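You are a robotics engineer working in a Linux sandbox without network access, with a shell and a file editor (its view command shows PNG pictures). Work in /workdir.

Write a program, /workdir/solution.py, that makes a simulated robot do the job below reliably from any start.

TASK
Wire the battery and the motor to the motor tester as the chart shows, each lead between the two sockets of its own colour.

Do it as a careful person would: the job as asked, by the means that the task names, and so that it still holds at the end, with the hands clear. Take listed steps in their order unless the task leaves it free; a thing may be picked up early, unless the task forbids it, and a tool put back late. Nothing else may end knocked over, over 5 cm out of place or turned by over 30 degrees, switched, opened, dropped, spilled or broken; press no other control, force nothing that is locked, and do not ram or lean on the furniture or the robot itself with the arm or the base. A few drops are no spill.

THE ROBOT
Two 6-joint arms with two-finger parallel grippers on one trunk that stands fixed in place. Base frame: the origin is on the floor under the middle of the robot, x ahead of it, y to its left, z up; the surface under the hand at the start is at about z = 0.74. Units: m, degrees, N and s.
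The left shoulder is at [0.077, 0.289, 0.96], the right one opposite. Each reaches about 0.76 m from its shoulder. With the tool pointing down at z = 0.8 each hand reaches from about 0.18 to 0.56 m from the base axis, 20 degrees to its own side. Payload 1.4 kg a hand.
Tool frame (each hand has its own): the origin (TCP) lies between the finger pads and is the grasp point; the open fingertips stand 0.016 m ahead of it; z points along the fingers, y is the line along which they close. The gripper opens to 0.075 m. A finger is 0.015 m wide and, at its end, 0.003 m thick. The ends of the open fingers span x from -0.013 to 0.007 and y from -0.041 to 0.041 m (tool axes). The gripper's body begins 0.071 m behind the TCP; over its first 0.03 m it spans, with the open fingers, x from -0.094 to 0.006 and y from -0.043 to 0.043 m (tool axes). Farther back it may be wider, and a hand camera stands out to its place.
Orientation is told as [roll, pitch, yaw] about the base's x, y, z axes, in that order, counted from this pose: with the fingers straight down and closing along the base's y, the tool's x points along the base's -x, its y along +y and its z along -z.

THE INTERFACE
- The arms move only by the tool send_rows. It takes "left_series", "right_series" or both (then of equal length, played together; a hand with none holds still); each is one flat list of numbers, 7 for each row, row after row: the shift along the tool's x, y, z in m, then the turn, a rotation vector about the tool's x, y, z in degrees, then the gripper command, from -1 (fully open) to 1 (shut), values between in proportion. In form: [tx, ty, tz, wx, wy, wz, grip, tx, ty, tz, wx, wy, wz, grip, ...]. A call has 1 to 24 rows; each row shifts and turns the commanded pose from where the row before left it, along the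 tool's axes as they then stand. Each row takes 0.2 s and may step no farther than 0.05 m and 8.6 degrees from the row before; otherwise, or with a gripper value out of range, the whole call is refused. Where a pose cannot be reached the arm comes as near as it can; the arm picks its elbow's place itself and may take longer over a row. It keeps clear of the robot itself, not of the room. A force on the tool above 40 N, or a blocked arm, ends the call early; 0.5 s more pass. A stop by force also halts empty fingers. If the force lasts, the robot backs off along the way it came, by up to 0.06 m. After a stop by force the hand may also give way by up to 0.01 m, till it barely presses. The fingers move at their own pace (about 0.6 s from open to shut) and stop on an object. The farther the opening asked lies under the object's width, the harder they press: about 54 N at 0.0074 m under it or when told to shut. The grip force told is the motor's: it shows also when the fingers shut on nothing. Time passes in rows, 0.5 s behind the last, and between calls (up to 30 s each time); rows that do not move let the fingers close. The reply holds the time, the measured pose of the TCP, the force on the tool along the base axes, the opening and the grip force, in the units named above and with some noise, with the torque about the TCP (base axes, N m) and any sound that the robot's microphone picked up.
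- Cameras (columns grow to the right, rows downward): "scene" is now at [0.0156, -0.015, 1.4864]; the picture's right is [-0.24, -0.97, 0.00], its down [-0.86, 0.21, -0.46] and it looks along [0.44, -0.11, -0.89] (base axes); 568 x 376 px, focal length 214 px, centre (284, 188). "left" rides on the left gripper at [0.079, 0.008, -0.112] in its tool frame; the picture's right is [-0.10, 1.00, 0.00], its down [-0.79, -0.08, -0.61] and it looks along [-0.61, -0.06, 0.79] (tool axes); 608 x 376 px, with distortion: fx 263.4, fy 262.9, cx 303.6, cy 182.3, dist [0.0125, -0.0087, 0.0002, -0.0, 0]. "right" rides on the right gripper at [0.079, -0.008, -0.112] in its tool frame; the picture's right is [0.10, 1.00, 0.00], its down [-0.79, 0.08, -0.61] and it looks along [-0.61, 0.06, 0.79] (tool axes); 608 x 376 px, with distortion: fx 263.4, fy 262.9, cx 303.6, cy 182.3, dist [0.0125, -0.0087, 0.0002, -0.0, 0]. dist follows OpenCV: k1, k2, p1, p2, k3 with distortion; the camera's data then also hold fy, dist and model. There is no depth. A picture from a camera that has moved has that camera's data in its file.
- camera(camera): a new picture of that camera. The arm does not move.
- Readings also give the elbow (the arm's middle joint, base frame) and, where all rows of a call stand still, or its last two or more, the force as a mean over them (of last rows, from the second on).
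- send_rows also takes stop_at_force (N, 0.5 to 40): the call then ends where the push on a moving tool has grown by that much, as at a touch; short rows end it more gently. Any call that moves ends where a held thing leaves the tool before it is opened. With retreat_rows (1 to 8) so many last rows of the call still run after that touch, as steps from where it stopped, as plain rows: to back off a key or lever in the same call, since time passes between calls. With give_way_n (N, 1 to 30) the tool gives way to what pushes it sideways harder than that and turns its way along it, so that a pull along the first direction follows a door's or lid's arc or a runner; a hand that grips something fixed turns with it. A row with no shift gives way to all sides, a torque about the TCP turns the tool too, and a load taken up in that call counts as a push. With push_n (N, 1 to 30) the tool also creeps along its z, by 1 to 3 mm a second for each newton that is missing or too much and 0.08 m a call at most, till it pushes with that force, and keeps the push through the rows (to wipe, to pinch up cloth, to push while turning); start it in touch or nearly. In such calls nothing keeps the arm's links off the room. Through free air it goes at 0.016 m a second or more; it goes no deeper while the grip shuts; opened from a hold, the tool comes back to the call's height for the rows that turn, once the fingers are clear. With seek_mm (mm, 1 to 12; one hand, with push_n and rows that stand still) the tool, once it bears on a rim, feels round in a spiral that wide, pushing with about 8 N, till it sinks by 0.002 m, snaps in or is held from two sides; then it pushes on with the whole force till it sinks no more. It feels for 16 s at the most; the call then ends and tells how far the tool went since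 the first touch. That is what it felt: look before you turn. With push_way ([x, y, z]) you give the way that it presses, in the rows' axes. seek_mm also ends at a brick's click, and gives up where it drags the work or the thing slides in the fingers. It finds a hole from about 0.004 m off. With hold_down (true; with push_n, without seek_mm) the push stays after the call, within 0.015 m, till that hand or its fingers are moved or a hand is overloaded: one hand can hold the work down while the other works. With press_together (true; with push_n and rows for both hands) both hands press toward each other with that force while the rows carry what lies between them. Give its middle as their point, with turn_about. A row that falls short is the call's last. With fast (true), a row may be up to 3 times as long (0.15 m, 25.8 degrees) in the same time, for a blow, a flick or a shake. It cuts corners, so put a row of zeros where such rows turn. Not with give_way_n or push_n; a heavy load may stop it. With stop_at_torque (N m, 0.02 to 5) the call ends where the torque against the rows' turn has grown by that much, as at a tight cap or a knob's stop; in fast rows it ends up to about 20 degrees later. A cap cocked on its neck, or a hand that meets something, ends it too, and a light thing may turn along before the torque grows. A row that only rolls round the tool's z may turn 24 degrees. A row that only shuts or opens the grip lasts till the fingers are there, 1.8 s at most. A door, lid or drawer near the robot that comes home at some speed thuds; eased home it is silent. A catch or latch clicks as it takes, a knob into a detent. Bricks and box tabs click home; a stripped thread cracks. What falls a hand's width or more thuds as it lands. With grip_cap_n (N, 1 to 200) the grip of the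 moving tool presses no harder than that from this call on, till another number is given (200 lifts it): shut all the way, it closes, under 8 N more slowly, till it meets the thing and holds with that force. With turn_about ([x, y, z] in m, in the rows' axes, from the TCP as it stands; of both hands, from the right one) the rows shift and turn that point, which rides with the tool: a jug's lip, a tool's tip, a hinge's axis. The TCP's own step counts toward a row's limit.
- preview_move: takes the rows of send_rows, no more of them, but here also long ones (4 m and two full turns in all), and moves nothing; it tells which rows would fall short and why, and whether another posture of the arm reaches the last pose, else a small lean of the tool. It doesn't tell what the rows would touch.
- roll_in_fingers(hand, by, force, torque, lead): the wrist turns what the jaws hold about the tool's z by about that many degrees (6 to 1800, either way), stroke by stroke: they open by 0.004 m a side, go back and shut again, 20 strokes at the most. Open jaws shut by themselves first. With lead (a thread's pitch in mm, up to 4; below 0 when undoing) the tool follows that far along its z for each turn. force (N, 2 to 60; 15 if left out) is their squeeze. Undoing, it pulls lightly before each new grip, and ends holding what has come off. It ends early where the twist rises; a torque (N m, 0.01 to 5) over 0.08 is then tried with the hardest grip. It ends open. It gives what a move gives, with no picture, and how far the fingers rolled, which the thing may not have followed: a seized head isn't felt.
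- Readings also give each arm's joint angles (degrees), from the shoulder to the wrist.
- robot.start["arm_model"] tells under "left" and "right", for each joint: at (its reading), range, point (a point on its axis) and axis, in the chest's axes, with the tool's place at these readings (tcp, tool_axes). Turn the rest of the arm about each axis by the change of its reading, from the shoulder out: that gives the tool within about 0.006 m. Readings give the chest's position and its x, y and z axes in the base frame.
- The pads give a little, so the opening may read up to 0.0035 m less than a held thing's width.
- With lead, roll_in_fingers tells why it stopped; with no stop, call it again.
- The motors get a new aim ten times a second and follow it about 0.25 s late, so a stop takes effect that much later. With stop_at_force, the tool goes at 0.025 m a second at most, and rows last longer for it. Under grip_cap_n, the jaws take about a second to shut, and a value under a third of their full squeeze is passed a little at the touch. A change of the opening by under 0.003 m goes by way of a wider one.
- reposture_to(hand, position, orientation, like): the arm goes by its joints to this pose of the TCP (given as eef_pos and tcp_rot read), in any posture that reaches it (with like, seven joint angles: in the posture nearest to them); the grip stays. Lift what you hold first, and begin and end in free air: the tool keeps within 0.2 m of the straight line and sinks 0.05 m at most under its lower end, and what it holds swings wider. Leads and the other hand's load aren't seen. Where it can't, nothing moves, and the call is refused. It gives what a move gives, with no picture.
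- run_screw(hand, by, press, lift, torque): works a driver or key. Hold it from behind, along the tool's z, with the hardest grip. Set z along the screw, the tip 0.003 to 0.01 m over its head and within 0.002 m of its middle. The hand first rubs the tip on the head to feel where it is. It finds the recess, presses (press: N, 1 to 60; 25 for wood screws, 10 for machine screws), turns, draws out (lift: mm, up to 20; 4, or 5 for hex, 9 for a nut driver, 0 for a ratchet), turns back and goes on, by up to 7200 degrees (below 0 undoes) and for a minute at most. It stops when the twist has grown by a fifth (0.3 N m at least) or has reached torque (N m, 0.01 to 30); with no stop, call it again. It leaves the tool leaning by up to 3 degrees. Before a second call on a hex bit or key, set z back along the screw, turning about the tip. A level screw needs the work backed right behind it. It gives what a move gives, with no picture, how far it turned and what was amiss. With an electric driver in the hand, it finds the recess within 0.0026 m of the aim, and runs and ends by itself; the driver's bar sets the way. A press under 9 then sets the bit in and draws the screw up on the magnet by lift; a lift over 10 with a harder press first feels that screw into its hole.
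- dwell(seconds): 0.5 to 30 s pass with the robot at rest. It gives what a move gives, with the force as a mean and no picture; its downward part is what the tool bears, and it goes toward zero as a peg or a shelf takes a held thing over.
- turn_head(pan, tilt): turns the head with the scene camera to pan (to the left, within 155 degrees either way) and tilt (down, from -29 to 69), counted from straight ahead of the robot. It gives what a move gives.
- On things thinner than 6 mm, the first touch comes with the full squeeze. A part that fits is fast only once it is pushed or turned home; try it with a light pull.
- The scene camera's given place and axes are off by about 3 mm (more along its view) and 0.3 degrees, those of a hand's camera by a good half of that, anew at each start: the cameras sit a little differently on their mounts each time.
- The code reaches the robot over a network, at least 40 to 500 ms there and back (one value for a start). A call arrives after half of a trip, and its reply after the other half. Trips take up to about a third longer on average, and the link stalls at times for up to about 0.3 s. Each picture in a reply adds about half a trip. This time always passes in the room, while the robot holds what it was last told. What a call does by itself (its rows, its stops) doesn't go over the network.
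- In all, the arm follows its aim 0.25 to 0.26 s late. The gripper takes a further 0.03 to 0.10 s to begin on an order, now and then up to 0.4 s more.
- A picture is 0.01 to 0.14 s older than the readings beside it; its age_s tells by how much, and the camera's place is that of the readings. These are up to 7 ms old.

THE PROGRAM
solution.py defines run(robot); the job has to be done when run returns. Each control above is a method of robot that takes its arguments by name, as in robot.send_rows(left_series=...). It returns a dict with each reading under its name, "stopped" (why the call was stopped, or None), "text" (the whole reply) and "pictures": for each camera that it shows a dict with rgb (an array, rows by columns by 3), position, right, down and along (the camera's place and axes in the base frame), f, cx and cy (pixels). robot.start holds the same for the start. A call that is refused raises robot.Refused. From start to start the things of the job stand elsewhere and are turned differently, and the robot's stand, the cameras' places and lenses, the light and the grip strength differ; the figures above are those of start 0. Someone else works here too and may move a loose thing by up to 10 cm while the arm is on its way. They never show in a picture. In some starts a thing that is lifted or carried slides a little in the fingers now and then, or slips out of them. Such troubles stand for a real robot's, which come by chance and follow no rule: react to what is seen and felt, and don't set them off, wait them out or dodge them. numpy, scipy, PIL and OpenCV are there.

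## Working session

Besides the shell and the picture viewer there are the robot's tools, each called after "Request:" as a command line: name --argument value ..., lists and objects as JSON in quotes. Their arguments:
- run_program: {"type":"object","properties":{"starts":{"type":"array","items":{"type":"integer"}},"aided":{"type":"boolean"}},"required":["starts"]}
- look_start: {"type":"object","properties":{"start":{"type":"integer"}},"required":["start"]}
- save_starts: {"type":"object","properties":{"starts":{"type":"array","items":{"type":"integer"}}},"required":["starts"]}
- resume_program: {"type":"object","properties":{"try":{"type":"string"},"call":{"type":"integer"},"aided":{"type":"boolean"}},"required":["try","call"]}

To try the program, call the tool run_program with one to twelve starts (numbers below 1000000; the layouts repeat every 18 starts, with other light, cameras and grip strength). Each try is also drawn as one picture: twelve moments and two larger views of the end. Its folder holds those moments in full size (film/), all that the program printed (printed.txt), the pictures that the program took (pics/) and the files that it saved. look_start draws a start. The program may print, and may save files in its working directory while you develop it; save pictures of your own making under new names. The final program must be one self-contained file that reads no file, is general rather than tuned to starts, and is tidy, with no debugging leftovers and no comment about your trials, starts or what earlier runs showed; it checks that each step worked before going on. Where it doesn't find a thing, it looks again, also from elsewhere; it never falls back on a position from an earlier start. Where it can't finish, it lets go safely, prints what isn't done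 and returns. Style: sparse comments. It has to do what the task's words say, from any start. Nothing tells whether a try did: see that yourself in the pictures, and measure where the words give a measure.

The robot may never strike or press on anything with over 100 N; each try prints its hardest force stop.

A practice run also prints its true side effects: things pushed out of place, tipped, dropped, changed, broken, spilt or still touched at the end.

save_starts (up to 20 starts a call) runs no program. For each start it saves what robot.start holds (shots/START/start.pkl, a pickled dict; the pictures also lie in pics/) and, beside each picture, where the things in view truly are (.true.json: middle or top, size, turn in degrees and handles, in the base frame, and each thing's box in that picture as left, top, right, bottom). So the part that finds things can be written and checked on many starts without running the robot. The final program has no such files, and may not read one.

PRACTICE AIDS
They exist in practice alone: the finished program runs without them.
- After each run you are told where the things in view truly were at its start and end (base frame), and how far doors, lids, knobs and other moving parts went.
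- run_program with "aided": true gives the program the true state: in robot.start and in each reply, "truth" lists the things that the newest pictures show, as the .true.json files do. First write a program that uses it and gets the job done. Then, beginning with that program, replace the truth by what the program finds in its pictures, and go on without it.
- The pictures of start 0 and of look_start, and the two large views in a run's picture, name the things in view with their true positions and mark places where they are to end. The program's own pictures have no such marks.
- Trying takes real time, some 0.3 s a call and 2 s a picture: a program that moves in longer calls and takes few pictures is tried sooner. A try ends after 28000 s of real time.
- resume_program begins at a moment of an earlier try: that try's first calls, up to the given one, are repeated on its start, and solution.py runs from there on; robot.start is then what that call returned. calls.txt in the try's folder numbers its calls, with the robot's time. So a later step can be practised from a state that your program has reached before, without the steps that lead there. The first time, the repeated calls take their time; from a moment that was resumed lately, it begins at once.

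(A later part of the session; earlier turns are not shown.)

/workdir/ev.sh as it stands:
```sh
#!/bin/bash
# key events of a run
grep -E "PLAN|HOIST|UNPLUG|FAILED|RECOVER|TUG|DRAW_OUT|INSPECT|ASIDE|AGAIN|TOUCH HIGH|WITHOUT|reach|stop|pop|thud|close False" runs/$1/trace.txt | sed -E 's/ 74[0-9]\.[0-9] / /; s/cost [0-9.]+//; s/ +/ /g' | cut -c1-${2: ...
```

View /workdir/v/m.png

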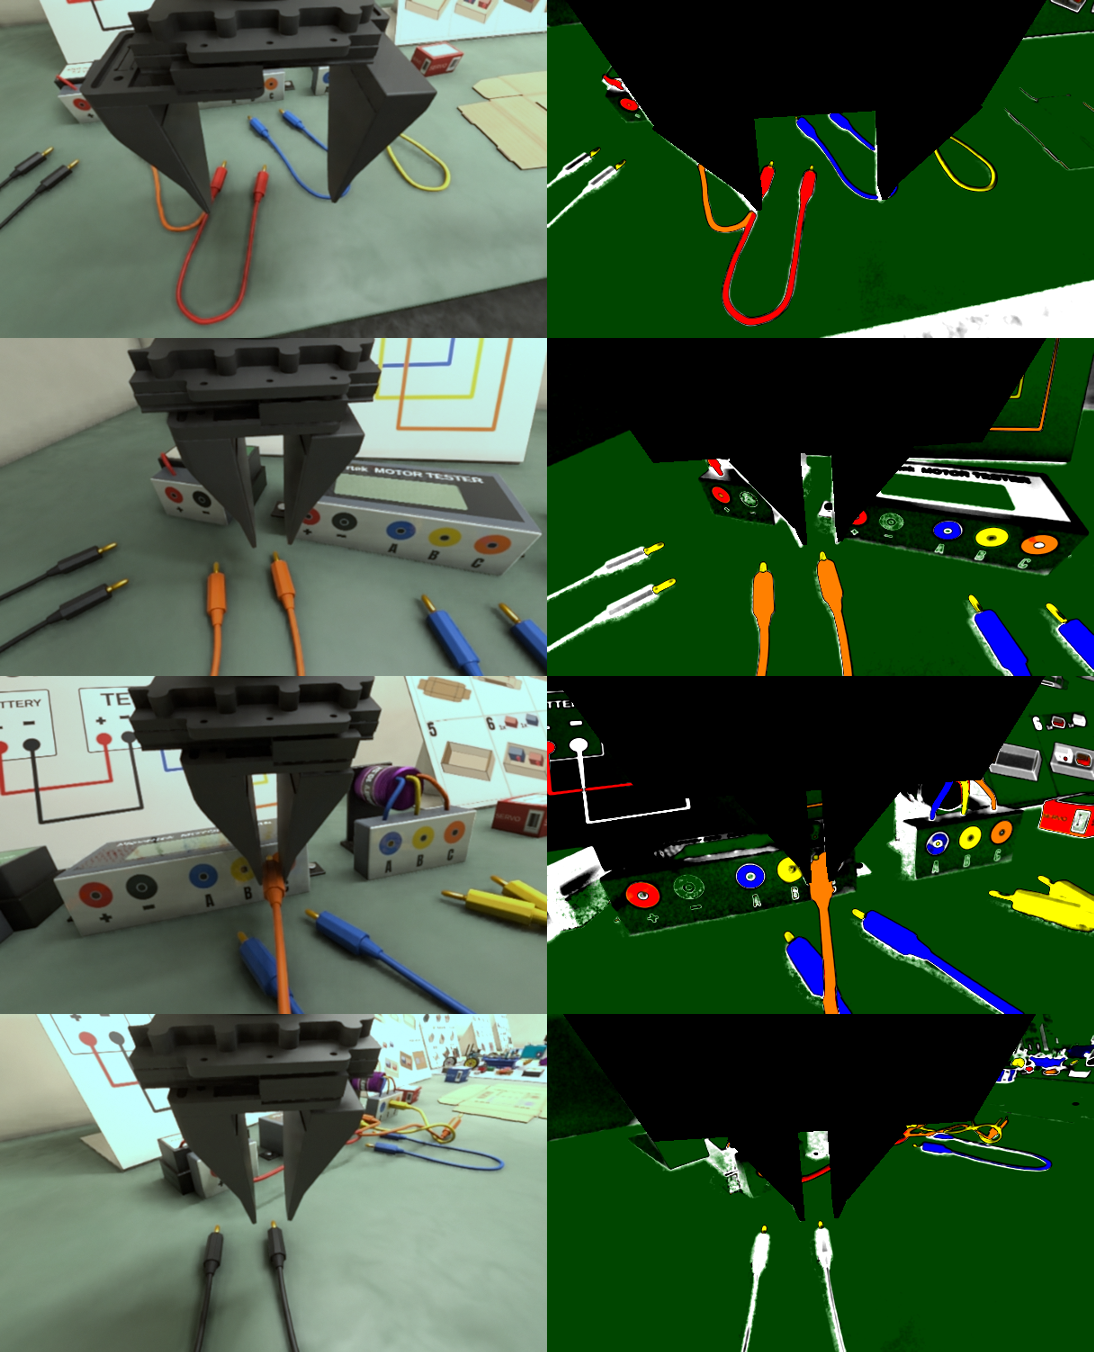

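```bash
cd /workdir && cat src/*.py dev.py > solution.py && cp src/*.py old/src6/
```

```text
(no output)
```

Request:
run_program --starts '[42,1027,1000,1028,1032,1053,1029,1044,1056,1025,1006,1059]' --aided true

```text
start 42: the program ran to its end; ended at 780 s after 467 calls; force stops 0; side effects: none; picture: runs/022_start42/film.png
truly, at the start (base frame, m): black lead middle [0.385, 0.33, 0.743]; black plug middle [0.471, 0.297, 0.746], turned -126.0 degrees; black plug middle [0.443, 0.258, 0.746], turned -126.0 degrees; orange lead middle [0.402, 0.123, 0.743]; orange plug middle [0.473, 0.177, 0.746], turned -62.0 degrees; orange plug middle [0.496, 0.135, 0.746], turned -62.0 degrees; red lead middle [0.315, 0.084, 0.743]; red plug middle [0.407, 0.079, 0.746], turned -108.0 degrees; red plug middle [0.392, 0.033, 0.746], turned -108.0 degrees; blue lead middle [0.406, -0.029, 0.743]; blue plug middle [0.485, 0.029, 0.746], turned -66.0 degrees; blue plug middle [0.491, -0.018, 0.746], turned -63.0 degrees; yellow lead middle [0.399, -0.142, 0.746]; yellow plug middle [0.483, -0.111, 0.746], turned 121.0 degrees; yellow plug middle [0.48, -0.135, 0.748], turned 82.0 degrees; brown card tray front wall middle [0.323, -0.47, 0.741], turned to 0.0 degrees (shut 90.0, open 0.0)
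truly, at the end (base frame, m): black lead middle [0.461, 0.153, 0.759]; black plug middle [0.531, 0.094, 0.77], turned -90.0 degrees; black plug middle [0.53, 0.22, 0.77], turned -89.0 degrees; orange lead middle [0.459, -0.076, 0.762]; orange plug middle [0.531, -0.143, 0.77], turned -91.0 degrees; orange plug middle [0.531, -0.002, 0.77], turned -89.0 degrees; red lead middle [0.477, 0.195, 0.767]; red plug middle [0.531, 0.25, 0.77], turned -85.0 degrees; red plug middle [0.53, 0.122, 0.77], turned -91.0 degrees; blue lead middle [0.45, -0.015, 0.755]; blue plug middle [0.531, 0.054, 0.77], turned -89.0 degrees; blue plug middle [0.531, -0.087, 0.77], turned -91.0 degrees; yellow lead middle [0.458, -0.045, 0.772]; yellow plug middle [0.529, 0.026, 0.77], turned 91.0 degrees; yellow plug middle [0.531, -0.115, 0.77], turned 89.0 degrees; brown card tray left front ear middle [0.324, -0.347, 0.741], turned to 0.0 degrees (shut 90.0, open 0.0)
truly, parts that move: brown card tray front wall turns from 90 (shut) to 0 (open) degrees: 0 at the start, 0 to 0 on the way, 0 at the end; brown card tray left front ear turns from 90 (shut) to 0 (open) degrees: 0 at the start, 0 to 0 on the way, 0 at the end; brown card tray left inner wall turns from 90 (shut) to 0 (open) degrees: 0 at the start, 0 to 0 on the way, 0 at the end
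END calls 467 pictures 109 filled 10 real 867 cpu 47

start 1027: the program ran to its end; ended at 587 s after 371 calls; force stops 0; side effects: none; picture: runs/022_start1027/film.png
truly, at the start (base frame, m): black lead middle [0.283, 0.241, 0.743]; black plug middle [0.371, 0.272, 0.746], turned -86.0 degrees; black plug middle [0.374, 0.224, 0.746], turned -86.0 degrees; orange lead middle [0.369, 0.152, 0.743]; orange plug middle [0.458, 0.177, 0.746], turned -89.0 degrees; orange plug middle [0.459, 0.129, 0.746], turned -89.0 degrees; red lead middle [0.343, 0.057, 0.743]; red plug middle [0.43, 0.091, 0.746], turned -84.0 degrees; red plug middle [0.435, 0.043, 0.746], turned -84.0 degrees; blue lead middle [0.317, -0.016, 0.743]; blue plug middle [0.406, 0.01, 0.746], turned -88.0 degrees; blue plug middle [0.407, -0.038, 0.746], turned -88.0 degrees; yellow lead middle [0.302, -0.116, 0.743]; yellow plug middle [0.395, -0.108, 0.746], turned -100.0 degrees; yellow plug middle [0.387, -0.155, 0.746], turned -100.0 degrees; brown card tray front wall middle [0.323, -0.47, 0.741], turned to 0.0 degrees (shut 90.0, open 0.0)
truly, at the end (base frame, m): black lead middle [0.466, 0.15, 0.759]; black plug middle [0.531, 0.095, 0.77], turned -91.0 degrees; black plug middle [0.53, 0.22, 0.77], turned -89.0 degrees; orange lead middle [0.456, -0.074, 0.769]; orange plug middle [0.531, -0.143, 0.77], turned -90.0 degrees; orange plug middle [0.531, -0.002, 0.77], turned -89.0 degrees; red lead middle [0.446, 0.185, 0.766]; red plug middle [0.53, 0.25, 0.77], turned -89.0 degrees; red plug middle [0.531, 0.122, 0.77], turned -90.0 degrees; blue lead middle [0.45, -0.017, 0.755]; blue plug middle [0.531, 0.054, 0.77], turned -89.0 degrees; blue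 plug middle [0.531, -0.087, 0.77], turned -90.0 degrees; yellow lead middle [0.449, -0.042, 0.757]; yellow plug middle [0.531, 0.026, 0.77], turned -90.0 degrees; yellow plug middle [0.53, -0.115, 0.77], turned -90.0 degrees; brown card tray left front ear middle [0.324, -0.347, 0.741], turned to 0.0 degrees (shut 90.0, open 0.0)
truly, parts that move: brown card tray front wall turns from 90 (shut) to 0 (open) degrees: 0 at the start, 0 to 0 on the way, 0 at the end; brown card tray left front ear turns from 90 (shut) to 0 (open) degrees: 0 at the start, 0 to 0 on the way, 0 at the end; brown card tray left inner wall turns from 90 (shut) to 0 (open) degrees: 0 at the start, 0 to 0 on the way, 0 at the end
END calls 371 pictures 88 filled 10 real 650 cpu 45

start 1000: the program ran to its end; ended at 967 s after 495 calls; force stops 0; side effects: none; picture: runs/022_start1000/film.png
truly, at the start (base frame, m): black lead middle [0.273, 0.119, 0.743]; black plug middle [0.362, 0.143, 0.746], turned -90.0 degrees; black plug middle [0.362, 0.094, 0.746], turned -90.0 degrees; orange lead middle [0.298, 0.001, 0.743]; orange plug middle [0.381, 0.042, 0.746], turned -78.0 degrees; orange plug middle [0.391, -0.005, 0.746], turned -79.0 degrees; red lead middle [0.241, -0.056, 0.743]; red plug middle [0.332, -0.038, 0.746], turned -93.0 degrees; red plug middle [0.328, -0.085, 0.746], turned -94.0 degrees; blue lead middle [0.265, -0.132, 0.743]; blue plug middle [0.358, -0.129, 0.746], turned -103.0 degrees; blue plug middle [0.347, -0.176, 0.746], turned -103.0 degrees; yellow lead middle [0.301, -0.215, 0.743]; yellow plug middle [0.388, -0.246, 0.746], turned -124.0 degrees; yellow plug middle [0.361, -0.286, 0.746], turned -124.0 degrees; brown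 card tray left inner wall middle [0.313, -0.436, 0.741], turned to 0.0 degrees (shut 90.0, open 0.0)
truly, at the end (base frame, m): black lead middle [0.363, 0.003, 0.758]; black plug middle [0.431, -0.056, 0.77], turned -90.0 degrees; black plug middle [0.431, 0.07, 0.77], turned -89.0 degrees; orange lead middle [0.364, -0.222, 0.763]; orange plug middle [0.431, -0.293, 0.77], turned -91.0 degrees; orange plug middle [0.431, -0.152, 0.77], turned -89.0 degrees; red lead middle [0.346, 0.035, 0.764]; red plug middle [0.431, 0.1, 0.77], turned -89.0 degrees; red plug middle [0.431, -0.028, 0.77], turned -90.0 degrees; blue lead middle [0.351, -0.163, 0.754]; blue plug middle [0.431, -0.096, 0.77], turned -89.0 degrees; blue plug middle [0.43, -0.237, 0.77], turned -90.0 degrees; yellow lead middle [0.371, -0.191, 0.764]; yellow plug middle [0.431, -0.124, 0.77], turned -90.0 degrees; yellow plug middle [0.431, -0.265, 0.77], turned -91.0 degrees; brown card tray left inner wall middle [0.313, -0.436, 0.741], turned to 0.0 degrees (shut 90.0, open 0.0)
truly, parts that move: brown card tray left inner wall turns from 90 (shut) to 0 (open) degrees: 0 at the start, 0 to 0 on the way, 0 at the end
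END calls 495 pictures 113 filled 10 real 983 cpu 49

start 1028: the program ran to its end; ended at 682 s after 420 calls; force stops 0; side effects: none; picture: runs/022_start1028/film.png
truly, at the start (base frame, m): black lead middle [0.345, 0.071, 0.743]; black plug middle [0.408, 0.139, 0.746], turned -58.0 degrees; black plug middle [0.434, 0.098, 0.746], turned -58.0 degrees; orange lead middle [0.232, -0.071, 0.743]; orange plug middle [0.318, -0.036, 0.746], turned -83.0 degrees; orange plug middle [0.324, -0.084, 0.746], turned -83.0 degrees; red lead middle [0.338, -0.082, 0.743]; red plug middle [0.421, -0.042, 0.746], turned -79.0 degrees; red plug middle [0.43, -0.09, 0.746], turned -79.0 degrees; blue lead middle [0.267, -0.138, 0.743]; blue plug middle [0.355, -0.163, 0.746], turned -121.0 degrees; blue plug middle [0.331, -0.204, 0.746], turned -121.0 degrees; yellow lead middle [0.358, -0.209, 0.743]; yellow plug middle [0.417, -0.134, 0.746], turned -76.0 degrees; yellow plug middle [0.429, -0.181, 0.746], turned -76.0 degrees; brown card tray left inner wall middle [0.363, -0.436, 0.741], turned to 0.0 degrees (shut 90.0, open 0.0)
truly, at the end (base frame, m): black lead middle [0.411, 0.003, 0.758]; black plug middle [0.481, -0.056, 0.77], turned -91.0 degrees; black plug middle [0.48, 0.07, 0.77], turned -89.0 degrees; orange lead middle [0.411, -0.233, 0.767]; orange plug middle [0.481, -0.293, 0.77], turned -90.0 degrees; orange plug middle [0.481, -0.152, 0.77], turned -89.0 degrees; red lead middle [0.407, 0.048, 0.764]; red plug middle [0.481, -0.028, 0.77], turned -91.0 degrees; red plug middle [0.481, 0.1, 0.77], turned -89.0 degrees; blue lead middle [0.404, -0.155, 0.765]; blue plug middle [0.481, -0.096, 0.77], turned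 -90.0 degrees; blue plug middle [0.481, -0.237, 0.77], turned -90.0 degrees; yellow lead middle [0.403, -0.208, 0.755]; yellow plug middle [0.481, -0.124, 0.77], turned -90.0 degrees; yellow plug middle [0.481, -0.265, 0.77], turned -90.0 degrees; brown card tray left inner wall middle [0.363, -0.436, 0.741], turned to 0.0 degrees (shut 90.0, open 0.0)
truly, parts that move: brown card tray left inner wall turns from 90 (shut) to 0 (open) degrees: 0 at the start, 0 to 0 on the way, 0 at the end
END calls 420 pictures 93 filled 10 real 776 cpu 44

start 1032: the program ran to its end; ended at 1126 s after 579 calls; force stops 0; side effects: none; picture: runs/022_start1032/film.png
truly, at the start (base frame, m): black lead middle [0.385, 0.33, 0.743]; black plug middle [0.471, 0.297, 0.746], turned -126.0 degrees; black plug middle [0.443, 0.258, 0.746], turned -126.0 degrees; orange lead middle [0.402, 0.123, 0.743]; orange plug middle [0.473, 0.177, 0.746], turned -62.0 degrees; orange plug middle [0.496, 0.135, 0.746], turned -62.0 degrees; red lead middle [0.315, 0.084, 0.743]; red plug middle [0.407, 0.079, 0.746], turned -108.0 degrees; red plug middle [0.392, 0.033, 0.746], turned -108.0 degrees; blue lead middle [0.406, -0.029, 0.743]; blue plug middle [0.485, 0.029, 0.746], turned -66.0 degrees; blue plug middle [0.491, -0.018, 0.746], turned -63.0 degrees; yellow lead middle [0.399, -0.142, 0.746]; yellow plug middle [0.483, -0.111, 0.746], turned 121.0 degrees; yellow plug middle [0.48, -0.135, 0.748], turned 82.0 degrees; brown card tray front wall middle [0.323, -0.47, 0.741], turned to 0.0 degrees (shut 90.0, open 0.0)
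truly, at the end (base frame, m): black lead middle [0.46, 0.154, 0.759]; black plug middle [0.531, 0.094, 0.77], turned -90.0 degrees; black plug middle [0.531, 0.22, 0.77], turned -89.0 degrees; orange lead middle [0.459, -0.076, 0.762]; orange plug middle [0.531, -0.142, 0.77], turned -91.0 degrees; orange plug middle [0.531, -0.002, 0.77], turned -89.0 degrees; red lead middle [0.473, 0.195, 0.768]; red plug middle [0.53, 0.25, 0.77], turned -90.0 degrees; red plug middle [0.531, 0.122, 0.77], turned -91.0 degrees; blue lead middle [0.45, -0.015, 0.755]; blue plug middle [0.531, 0.054, 0.77], turned -90.0 degrees; blue plug middle [0.531, -0.087, 0.77], turned -91.0 degrees; yellow lead middle [0.502, -0.061, 0.762]; yellow plug middle [0.531, 0.026, 0.77], turned 91.0 degrees; yellow plug middle [0.531, -0.115, 0.77], turned -173.0 degrees; brown card tray left front ear middle [0.324, -0.347, 0.741], turned to 0.0 degrees (shut 90.0, open 0.0)
truly, parts that move: brown card tray front wall turns from 90 (shut) to 0 (open) degrees: 0 at the start, 0 to 0 on the way, 0 at the end; brown card tray left front ear turns from 90 (shut) to 0 (open) degrees: 0 at the start, 0 to 0 on the way, 0 at the end; brown card tray left inner wall turns from 90 (shut) to 0 (open) degrees: 0 at the start, 0 to 0 on the way, 0 at the end
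END calls 579 pictures 129 filled 10 real 1106 cpu 56

start 1053: the program ran to its end; ended at 879 s after 515 calls; force stops 0; side effects: none; picture: runs/022_start1053/film.png
truly, at the start (base frame, m): black lead middle [0.466, 0.352, 0.743]; black plug middle [0.55, 0.312, 0.746], turned -100.0 degrees; orange lead middle [0.369, 0.126, 0.744]; orange plug middle [0.428, 0.197, 0.746], turned -55.0 degrees; orange plug middle [0.458, 0.155, 0.746], turned -56.0 degrees; red lead middle [0.353, 0.104, 0.743]; red plug middle [0.446, 0.108, 0.746], turned -102.0 degrees; red plug middle [0.434, 0.056, 0.746], turned -105.0 degrees; blue lead middle [0.402, 0.032, 0.743]; blue plug middle [0.496, 0.034, 0.746], turned -107.0 degrees; blue plug middle [0.482, -0.012, 0.746], turned -107.0 degrees; yellow lead middle [0.404, -0.109, 0.743]; yellow plug middle [0.493, -0.136, 0.746], turned -122.0 degrees; yellow plug middle [0.468, -0.177, 0.746], turned -122.0 degrees; brown card tray front wall middle [0.322, -0.47, 0.741], turned to 0.0 degrees (shut 90.0, open 0.0); brown card tray left front ear middle [0.324, -0.347, 0.741], turned to 0.0 degrees (shut 90.0, open 0.0)
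truly, at the end (base frame, m): black lead middle [0.458, 0.154, 0.764]; black plug middle [0.53, 0.094, 0.77], turned -90.0 degrees; black plug middle [0.531, 0.22, 0.77], turned -89.0 degrees; orange lead middle [0.478, -0.08, 0.773]; orange plug middle [0.531, -0.002, 0.77], turned 91.0 degrees; orange plug middle [0.53, -0.143, 0.77], turned -29.0 degrees; red lead middle [0.458, 0.192, 0.761]; red plug middle [0.531, 0.122, 0.77], turned -92.0 degrees; red plug middle [0.53, 0.25, 0.77], turned -89.0 degrees; blue lead middle [0.449, -0.017, 0.758]; blue plug middle [0.531, 0.054, 0.77], turned -89.0 degrees; blue plug middle [0.531, -0.087, 0.77], turned -91.0 degrees; yellow lead middle [0.46, -0.044, 0.759]; yellow plug middle [0.531, -0.115, 0.77], turned -91.0 degrees; yellow plug middle [0.531, 0.026, 0.77], turned -90.0 degrees; brown card tray left front ear middle [0.324, -0.347, 0.741], turned to 0.0 degrees (shut 90.0, open 0.0)
truly, parts that move: brown card tray front wall turns from 90 (shut) to 0 (open) degrees: 0 at the start, 0 to 0 on the way, 0 at the end; brown card tray left front ear turns from 90 (shut) to 0 (open) degrees: 0 at the start, 0 to 0 on the way, 0 at the end; brown card tray left outer wall turns from 90 (shut) to 0 (open) degrees: 0 at the start, 0 to 0 on the way, 0 at the end; brown card tray left inner wall turns from 90 (shut) to 0 (open) degrees: 0 at the start, 0 to 0 on the way, 0 at the end
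END calls 515 pictures 115 filled 10 real 962 cpu 60

start 1029: the program ran to its end; ended at 709 s after 412 calls; force stops 0; side effects: none; picture: runs/022_start1029/film.png
truly, at the start (base frame, m): black lead middle [0.219, 0.197, 0.743]; black plug middle [0.311, 0.205, 0.746], turned -100.0 degrees; black plug middle [0.303, 0.158, 0.746], turned -100.0 degrees; orange lead middle [0.33, 0.082, 0.743]; orange plug middle [0.418, 0.112, 0.746], turned -86.0 degrees; orange plug middle [0.422, 0.064, 0.746], turned -86.0 degrees; red lead middle [0.271, -0.02, 0.743]; red plug middle [0.339, 0.046, 0.746], turned -59.0 degrees; red plug middle [0.36, 0.0, 0.746], turned -60.0 degrees; blue lead middle [0.352, -0.009, 0.743]; blue plug middle [0.445, -0.01, 0.746], turned -106.0 degrees; blue plug middle [0.432, -0.056, 0.746], turned -105.0 degrees; yellow lead middle [0.334, -0.092, 0.743]; yellow plug middle [0.422, -0.121, 0.746], turned -124.0 degrees; yellow plug middle [0.396, -0.162, 0.746], turned -124.0 degrees; brown card tray left inner wall middle [0.363, -0.336, 0.741], turned to 0.0 degrees (shut 90.0, open 0.0)
truly, at the end (base frame, m): black lead middle [0.396, 0.106, 0.761]; black plug middle [0.481, 0.17, 0.77], turned -89.0 degrees; black plug middle [0.481, 0.044, 0.77], turned -90.0 degrees; orange lead middle [0.412, -0.123, 0.761]; orange plug middle [0.481, -0.193, 0.77], turned -91.0 degrees; orange plug middle [0.481, -0.052, 0.77], turned -89.0 degrees; red lead middle [0.397, 0.135, 0.76]; red plug middle [0.481, 0.2, 0.77], turned -89.0 degrees; red plug middle [0.481, 0.072, 0.77], turned -90.0 degrees; blue lead middle [0.399, -0.067, 0.76]; blue plug middle [0.481, 0.004, 0.77], turned -90.0 degrees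; blue plug middle [0.481, -0.137, 0.77], turned -90.0 degrees; yellow lead middle [0.399, -0.097, 0.755]; yellow plug middle [0.481, -0.024, 0.77], turned -89.0 degrees; yellow plug middle [0.481, -0.165, 0.77], turned -91.0 degrees; brown card tray left front ear middle [0.274, -0.397, 0.741], turned to 0.0 degrees (shut 90.0, open 0.0)
truly, parts that move: brown card tray left inner wall turns from 90 (shut) to 0 (open) degrees: 0 at the start, 0 to 0 on the way, 0 at the end; brown card tray left front ear turns from 90 (shut) to 0 (open) degrees: 0 at the start, 0 to 0 on the way, 0 at the end
END calls 412 pictures 98 filled 10 real 741 cpu 44

start 1044: the program ran to its end; ended at 786 s after 455 calls; force stops 0; side effects: none; picture: runs/022_start1044/film.png
truly, at the start (base frame, m): black lead middle [0.349, 0.218, 0.743]; black plug middle [0.438, 0.244, 0.746], turned -89.0 degrees; black plug middle [0.439, 0.196, 0.746], turned -89.0 degrees; orange lead middle [0.321, 0.086, 0.743]; orange plug middle [0.412, 0.064, 0.746], turned -118.0 degrees; orange plug middle [0.389, 0.022, 0.746], turned -118.0 degrees; red lead middle [0.356, -0.057, 0.743]; red plug middle [0.444, -0.027, 0.746], turned -86.0 degrees; red plug middle [0.447, -0.074, 0.746], turned -86.0 degrees; blue lead middle [0.301, -0.125, 0.743]; blue plug middle [0.393, -0.114, 0.746], turned -98.0 degrees; blue plug middle [0.386, -0.162, 0.746], turned -98.0 degrees; yellow lead middle [0.295, -0.308, 0.743]; yellow plug middle [0.36, -0.242, 0.746], turned -59.0 degrees; yellow plug middle [0.385, -0.284, 0.746], turned -59.0 degrees; brown card tray left inner wall middle [0.363, -0.386, 0.741], turned to 0.0 degrees (shut 90.0, open 0.0)
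truly, at the end (base frame, m): black lead middle [0.411, 0.052, 0.759]; black plug middle [0.481, -0.006, 0.77], turned -90.0 degrees; black plug middle [0.48, 0.12, 0.77], turned -89.0 degrees; orange lead middle [0.403, -0.169, 0.772]; orange plug middle [0.481, -0.243, 0.77], turned -91.0 degrees; orange plug middle [0.48, -0.102, 0.77], turned -90.0 degrees; red lead middle [0.412, 0.091, 0.762]; red plug middle [0.48, 0.022, 0.77], turned -91.0 degrees; red plug middle [0.481, 0.15, 0.77], turned -90.0 degrees; blue lead middle [0.399, -0.116, 0.759]; blue plug middle [0.481, -0.046, 0.77], turned -89.0 degrees; blue plug middle [0.48, -0.187, 0.77], turned -90.0 degrees; yellow lead middle [0.413, -0.147, 0.761]; yellow plug middle [0.481, -0.215, 0.77], turned -90.0 degrees; yellow plug middle [0.481, -0.074, 0.77], turned -89.0 degrees; brown card tray left inner wall middle [0.363, -0.386, 0.741], turned to 0.0 degrees (shut 90.0, open 0.0)
truly, parts that move: brown card tray left inner wall turns from 90 (shut) to 0 (open) degrees: 0 at the start, 0 to 0 on the way, 0 at the end
END calls 455 pictures 103 filled 10 real 836 cpu 47

start 1056: the program ran to its end; ended at 546 s after 336 calls; force stops 0; side effects: none; picture: runs/022_start1056/film.png
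truly, at the start (base frame, m): black lead middle [0.266, 0.169, 0.743]; black plug middle [0.353, 0.137, 0.746], turned -125.0 degrees; black plug middle [0.326, 0.098, 0.746], turned -125.0 degrees; orange lead middle [0.267, 0.053, 0.743]; orange plug middle [0.359, 0.044, 0.746], turned -111.0 degrees; orange plug middle [0.342, -0.001, 0.746], turned -111.0 degrees; red lead middle [0.332, -0.039, 0.743]; red plug middle [0.424, -0.051, 0.746], turned -112.0 degrees; red plug middle [0.406, -0.095, 0.746], turned -112.0 degrees; blue lead middle [0.293, -0.196, 0.743]; blue plug middle [0.382, -0.169, 0.746], turned -88.0 degrees; blue plug middle [0.383, -0.217, 0.746], turned -88.0 degrees; yellow lead middle [0.319, -0.297, 0.743]; yellow plug middle [0.405, -0.261, 0.746], turned -82.0 degrees; yellow plug middle [0.412, -0.308, 0.746], turned -82.0 degrees; brown card tray left inner wall middle [0.363, -0.436, 0.741], turned to 0.0 degrees (shut 90.0, open 0.0)
truly, at the end (base frame, m): black lead middle [0.409, 0.001, 0.761]; black plug middle [0.481, -0.056, 0.77], turned -91.0 degrees; black plug middle [0.48, 0.07, 0.77], turned -89.0 degrees; orange lead middle [0.42, -0.23, 0.766]; orange plug middle [0.481, -0.152, 0.77], turned -89.0 degrees; orange plug middle [0.481, -0.293, 0.77], turned -91.0 degrees; red lead middle [0.411, 0.034, 0.759]; red plug middle [0.481, -0.028, 0.77], turned -91.0 degrees; red plug middle [0.481, 0.1, 0.77], turned -89.0 degrees; blue lead middle [0.4, -0.166, 0.756]; blue plug middle [0.481, -0.096, 0.77], turned -89.0 degrees; blue plug middle [0.481, -0.237, 0.77], turned -91.0 degrees; yellow lead middle [0.399, -0.194, 0.755]; yellow plug middle [0.481, -0.124, 0.77], turned -90.0 degrees; yellow plug middle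 [0.481, -0.265, 0.77], turned -90.0 degrees; brown card tray left inner wall middle [0.363, -0.436, 0.741], turned to 0.0 degrees (shut 90.0, open 0.0)
truly, parts that move: brown card tray left inner wall turns from 90 (shut) to 0 (open) degrees: 0 at the start, 0 to 0 on the way, 0 at the end
END calls 336 pictures 80 filled 10 real 599 cpu 40

start 1025: the program ran to its end; ended at 635 s after 358 calls; force stops 0; side effects: none; picture: runs/022_start1025/film.png
truly, at the start (base frame, m): black lead middle [0.339, 0.207, 0.743]; black plug middle [0.403, 0.273, 0.746], turned -59.0 degrees; black plug middle [0.428, 0.231, 0.746], turned -60.0 degrees; orange lead middle [0.275, 0.196, 0.744]; orange plug middle [0.36, 0.16, 0.746], turned -127.0 degrees; orange plug middle [0.331, 0.122, 0.746], turned -128.0 degrees; red lead middle [0.341, 0.075, 0.743]; red plug middle [0.433, 0.075, 0.746], turned -105.0 degrees; red plug middle [0.42, 0.028, 0.746], turned -105.0 degrees; blue lead middle [0.277, -0.074, 0.743]; blue plug middle [0.355, -0.024, 0.746], turned -72.0 degrees; blue plug middle [0.369, -0.07, 0.746], turned -72.0 degrees; yellow lead middle [0.354, -0.157, 0.743]; yellow plug middle [0.436, -0.113, 0.746], turned -77.0 degrees; yellow plug middle [0.447, -0.16, 0.746], turned -77.0 degrees; brown card tray left inner wall middle [0.363, -0.286, 0.741], turned to 0.0 degrees (shut 90.0, open 0.0)
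truly, at the end (base frame, m): black lead middle [0.411, 0.154, 0.758]; black plug middle [0.481, 0.094, 0.77], turned -91.0 degrees; black plug middle [0.48, 0.22, 0.77], turned -89.0 degrees; orange lead middle [0.406, -0.075, 0.769]; orange plug middle [0.481, -0.143, 0.77], turned -90.0 degrees; orange plug middle [0.481, -0.002, 0.77], turned -89.0 degrees; red lead middle [0.396, 0.186, 0.763]; red plug middle [0.481, 0.25, 0.77], turned -89.0 degrees; red plug middle [0.481, 0.122, 0.77], turned -90.0 degrees; blue lead middle [0.4, -0.017, 0.755]; blue plug middle [0.481, 0.054, 0.77], turned -89.0 degrees; blue plug middle [0.481, -0.087, 0.77], turned -91.0 degrees; yellow lead middle [0.399, -0.044, 0.757]; yellow plug middle [0.481, 0.026, 0.77], turned -90.0 degrees; yellow plug middle [0.481, -0.115, 0.77], turned -90.0 degrees; brown card tray left front ear middle [0.274, -0.347, 0.741], turned to 0.0 degrees (shut 90.0, open 0.0)
truly, parts that move: brown card tray left inner wall turns from 90 (shut) to 0 (open) degrees: 0 at the start, 0 to 0 on the way, 0 at the end; brown card tray left front ear turns from 90 (shut) to 0 (open) degrees: 0 at the start, 0 to 0 on the way, 0 at the end
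END calls 358 pictures 84 filled 10 real 685 cpu 43

start 1006: the program ran to its end; ended at 751 s after 419 calls; force stops 0; side effects: none; picture: runs/022_start1006/film.png
truly, at the start (base frame, m): black lead middle [0.31, 0.174, 0.743]; black plug middle [0.396, 0.206, 0.746], turned -84.0 degrees; black plug middle [0.401, 0.159, 0.746], turned -84.0 degrees; orange lead middle [0.274, 0.111, 0.743]; orange plug middle [0.366, 0.125, 0.746], turned -96.0 degrees; orange plug middle [0.361, 0.078, 0.746], turned -96.0 degrees; red lead middle [0.214, -0.026, 0.743]; red plug middle [0.293, 0.023, 0.746], turned -74.0 degrees; red plug middle [0.307, -0.023, 0.746], turned -74.0 degrees; blue lead middle [0.282, -0.062, 0.743]; blue plug middle [0.377, -0.052, 0.746], turned -111.0 degrees; blue plug middle [0.36, -0.097, 0.746], turned -111.0 degrees; yellow lead middle [0.308, -0.262, 0.743]; yellow plug middle [0.386, -0.212, 0.746], turned -72.0 degrees; yellow plug middle [0.401, -0.257, 0.746], turned -72.0 degrees; brown card tray left inner wall middle [0.313, -0.336, 0.741], turned to 0.0 degrees (shut 90.0, open 0.0)
truly, at the end (base frame, m): black lead middle [0.347, 0.106, 0.758]; black plug middle [0.431, 0.17, 0.77], turned -89.0 degrees; black plug middle [0.431, 0.044, 0.77], turned -90.0 degrees; orange lead middle [0.36, -0.122, 0.767]; orange plug middle [0.431, -0.193, 0.77], turned -91.0 degrees; orange plug middle [0.431, -0.052, 0.77], turned -89.0 degrees; red lead middle [0.361, 0.135, 0.763]; red plug middle [0.431, 0.072, 0.77], turned -90.0 degrees; red plug middle [0.431, 0.2, 0.77], turned -89.0 degrees; blue lead middle [0.351, -0.074, 0.756]; blue plug middle [0.431, 0.004, 0.77], turned -90.0 degrees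; blue plug middle [0.431, -0.137, 0.77], turned -90.0 degrees; yellow lead middle [0.355, -0.1, 0.765]; yellow plug middle [0.431, -0.165, 0.77], turned -90.0 degrees; yellow plug middle [0.431, -0.024, 0.77], turned -89.0 degrees; brown card tray left inner wall middle [0.313, -0.336, 0.741], turned to 0.0 degrees (shut 90.0, open 0.0)
truly, parts that move: brown card tray left inner wall turns from 90 (shut) to 0 (open) degrees: 0 at the start, 0 to 0 on the way, 0 at the end
END calls 419 pictures 94 filled 10 real 785 cpu 44

start 1059: the program ran to its end; ended at 1409 s after 725 calls; force stops 0; side effects: none; picture: runs/022_start1059/film.png
truly, at the start (base frame, m): black lead middle [0.274, 0.194, 0.743]; black plug middle [0.34, 0.259, 0.746], turned -59.0 degrees; black plug middle [0.363, 0.219, 0.746], turned -59.0 degrees; orange lead middle [0.352, 0.18, 0.744]; orange plug middle [0.44, 0.191, 0.746], turned -96.0 degrees; orange plug middle [0.441, 0.177, 0.746], turned -79.0 degrees; red lead middle [0.352, 0.028, 0.749]; red plug middle [0.433, 0.072, 0.746], turned -77.0 degrees; red plug middle [0.443, 0.025, 0.746], turned -77.0 degrees; blue lead middle [0.241, 0.042, 0.743]; blue plug middle [0.332, 0.058, 0.746], turned -95.0 degrees; blue plug middle [0.328, 0.011, 0.746], turned -95.0 degrees; yellow lead middle [0.246, -0.036, 0.743]; yellow plug middle [0.339, -0.04, 0.746], turned -107.0 degrees; yellow plug middle [0.324, -0.086, 0.746], turned -107.0 degrees; brown card tray left inner wall middle [0.363, -0.286, 0.741], turned to 0.0 degrees (shut 90.0, open 0.0)
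truly, at the end (base frame, m): black lead middle [0.413, 0.131, 0.77]; black plug middle [0.481, 0.22, 0.77], turned -89.0 degrees; black plug middle [0.48, 0.094, 0.77], turned -89.0 degrees; orange lead middle [0.439, -0.079, 0.765]; orange plug middle [0.481, -0.143, 0.77], turned -91.0 degrees; orange plug middle [0.481, -0.002, 0.77], turned -89.0 degrees; red lead middle [0.419, 0.196, 0.767]; red plug middle [0.481, 0.122, 0.77], turned -90.0 degrees; red plug middle [0.48, 0.25, 0.77], turned -89.0 degrees; blue lead middle [0.413, -0.017, 0.762]; blue plug middle [0.481, -0.087, 0.77], turned -90.0 degrees; blue plug middle [0.481, 0.054, 0.77], turned -89.0 degrees; yellow lead middle [0.402, -0.046, 0.756]; yellow plug middle [0.48, 0.026, 0.77], turned -90.0 degrees; yellow plug middle [0.481, -0.115, 0.77], turned -91.0 degrees; brown card tray left front ear middle [0.274, -0.347, 0.741], turned to 0.0 degrees (shut 90.0, open 0.0)
truly, parts that move: brown card tray left inner wall turns from 90 (shut) to 0 (open) degrees: 0 at the start, 0 to 0 on the way, 0 at the end; brown card tray left front ear turns from 90 (shut) to 0 (open) degrees: 0 at the start, 0 to 0 on the way, 0 at the end
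END calls 725 pictures 154 filled 10 real 1470 cpu 67
```

```bash
cd /workdir && ./ev.sh 022_start42 130; grep -n "depth \(tester\|motor\|battery\)" runs/022_start42/trace.txt | tail -22; cat t21.py; python3 t21.py 022_start42
```

```text
#23 p9 t=35 PLAN left blue (483 28 y25 p0.5) lean 20 tester blu[485 29 746 y24 t90] blu[491 -18 746 y27 t90]
#53 p16 t=81 PLAN right blue (492 -21 y-18 p0.0) lean 20 motor blu[531 54 770 y0 t91] blu[496 -23 746 y-19 t90]
#84 p23 t=131 PLAN left orange (489 136 y29 p0.1) lean 20 tester ora[473 177 746 y28 t90] ora[496 135 746 y28 t90]
#117 p30 t=185 PLAN right orange (457 156 y53 p0.3) lean 26 motor ora[465 152 746 y52 t90] ora[531 -2 770 y0 t92]
#149 p37 t=245 PLAN left black (433 261 y-35 p-0.2) lean 20 battery bla[471 297 746 y-36 t90] bla[443 258 746 y-36 t90]
 #178 p43 AGAIN ('battery', 'black') 13.1 1
#193 p45 t=319 PLAN left black (474 308 y34 p0.3) lean 20 tester bla[485 305 746 y33 t90] bla[530 220 770 y1 t90]
#255 p64 t=420 PLAN left red (391 48 y-8 p0.2) lean 20 tester red[409 57 746 y-28 t90] red[399 46 746 y-9 t90]
 #263 p66 TOUCH HIGH 6.0
#289 p71 t=474 PLAN left red (445 69 y-69 p0.3) lean 20 battery red[453 65 746 y-71 t90] red[530 122 770 y0 t90]
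 #331 p79 AGAIN ('battery', 'red') 16.8 1
#345 p81 t=580 RECOVER yellow yel[483 -111 746 y211 t87] yel[480 -135 748 y172 t95]
#348 p82 t=584 PLAN right yellow (478 -107 y31 p0.3) lean 20 motor yel[483 -111 746 y211 t87] yel[480 -135 748 y172 t95]
 #351 p83 PICK FAILED h 45.9 yel[483 -111 746 y211 t87] yel[480 -135 748 y172 t95]
#351 p83 t=588 RECOVER yellow yel[483 -111 746 y211 t87] yel[480 -135 748 y172 t95]
#354 p84 TUG yellow yel[483 -111 746 y211 t87] yel[480 -135 748 y172 t95]
#367 p86 t=614 PLAN right yellow (389 -104 y46 p0.1) lean 26 tester yel[394 -105 747 y223 t87] yel[398 -129 748 y182 t95]
#399 p94 t=666 PLAN left yellow (410 -61 y-89 p0.1) lean 20 None RELAY (444 -104 746.0 y0 p0.0) yel[529 26 770 y180 t90] yel[416 -
#422 p98 t=708 PLAN right yellow (432 -75 y-56 p-0.1) lean 20 motor yel[529 26 770 y180 t90] yel[437 -79 746 y123 t90]
 #431 p100 TOUCH HIGH 6.6
#454 p104 t=762 INSPECT 10
250:    #458 p105 depth battery red 15.4
251:    #458 p105 depth battery black 14.8
252:    #460 p106 depth battery black 14.0
253:    #460 p106 depth tester red 14.0
254:    #460 p106 depth tester black 14.7
255:    #460 p106 depth tester blue 14.8
256:    #460 p106 depth tester yellow 13.9
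257:    #462 p107 depth tester red 14.5
258:    #462 p107 depth tester black 14.3
259:    #462 p107 depth tester blue 14.7
260:    #462 p107 depth tester yellow 13.3
261:    #462 p107 depth tester orange 14.5
262:    #465 p108 depth tester orange 15.1
263:    #465 p108 depth motor blue 14.2
264:    #465 p108 depth motor yellow 15.0
265:    #465 p108 depth motor orange 14.1
from rp import *
import sys
for name in sys.argv[1:]:
    R=Run(name);hist={}
    for i in range(len(R.L)):
        for t in R.L[i]['truth'] or []:
            a=(t.get('yaw',0)+90+90)%180-90
            if 'plug' in t['name'] and abs(t['centre'][2]-0.77)<0.002 and abs(a)<6:
                h=hist.setdefault((t['name'],round(t['centre'][1]/0.05+0.3)),[]);x=round(t['centre'][0]*1e3)
                if not h or h[-1][1]!=x:h.append((i,x,round(a,1),round(t['tilt'],1)))
    print(name)
    top=max(h[-1][1] for h in hist.values())
    for k,h in hist.items():
        if h[-1][1]<top-1:print('  ',k,h[-5:])
022_start42
   ('yellow plug', 1) [(90, 484, 0.0, 92), (92, 509, 0.0, 90), (93, 511, 0.0, 91), (94, 529, 0.0, 90)]
```

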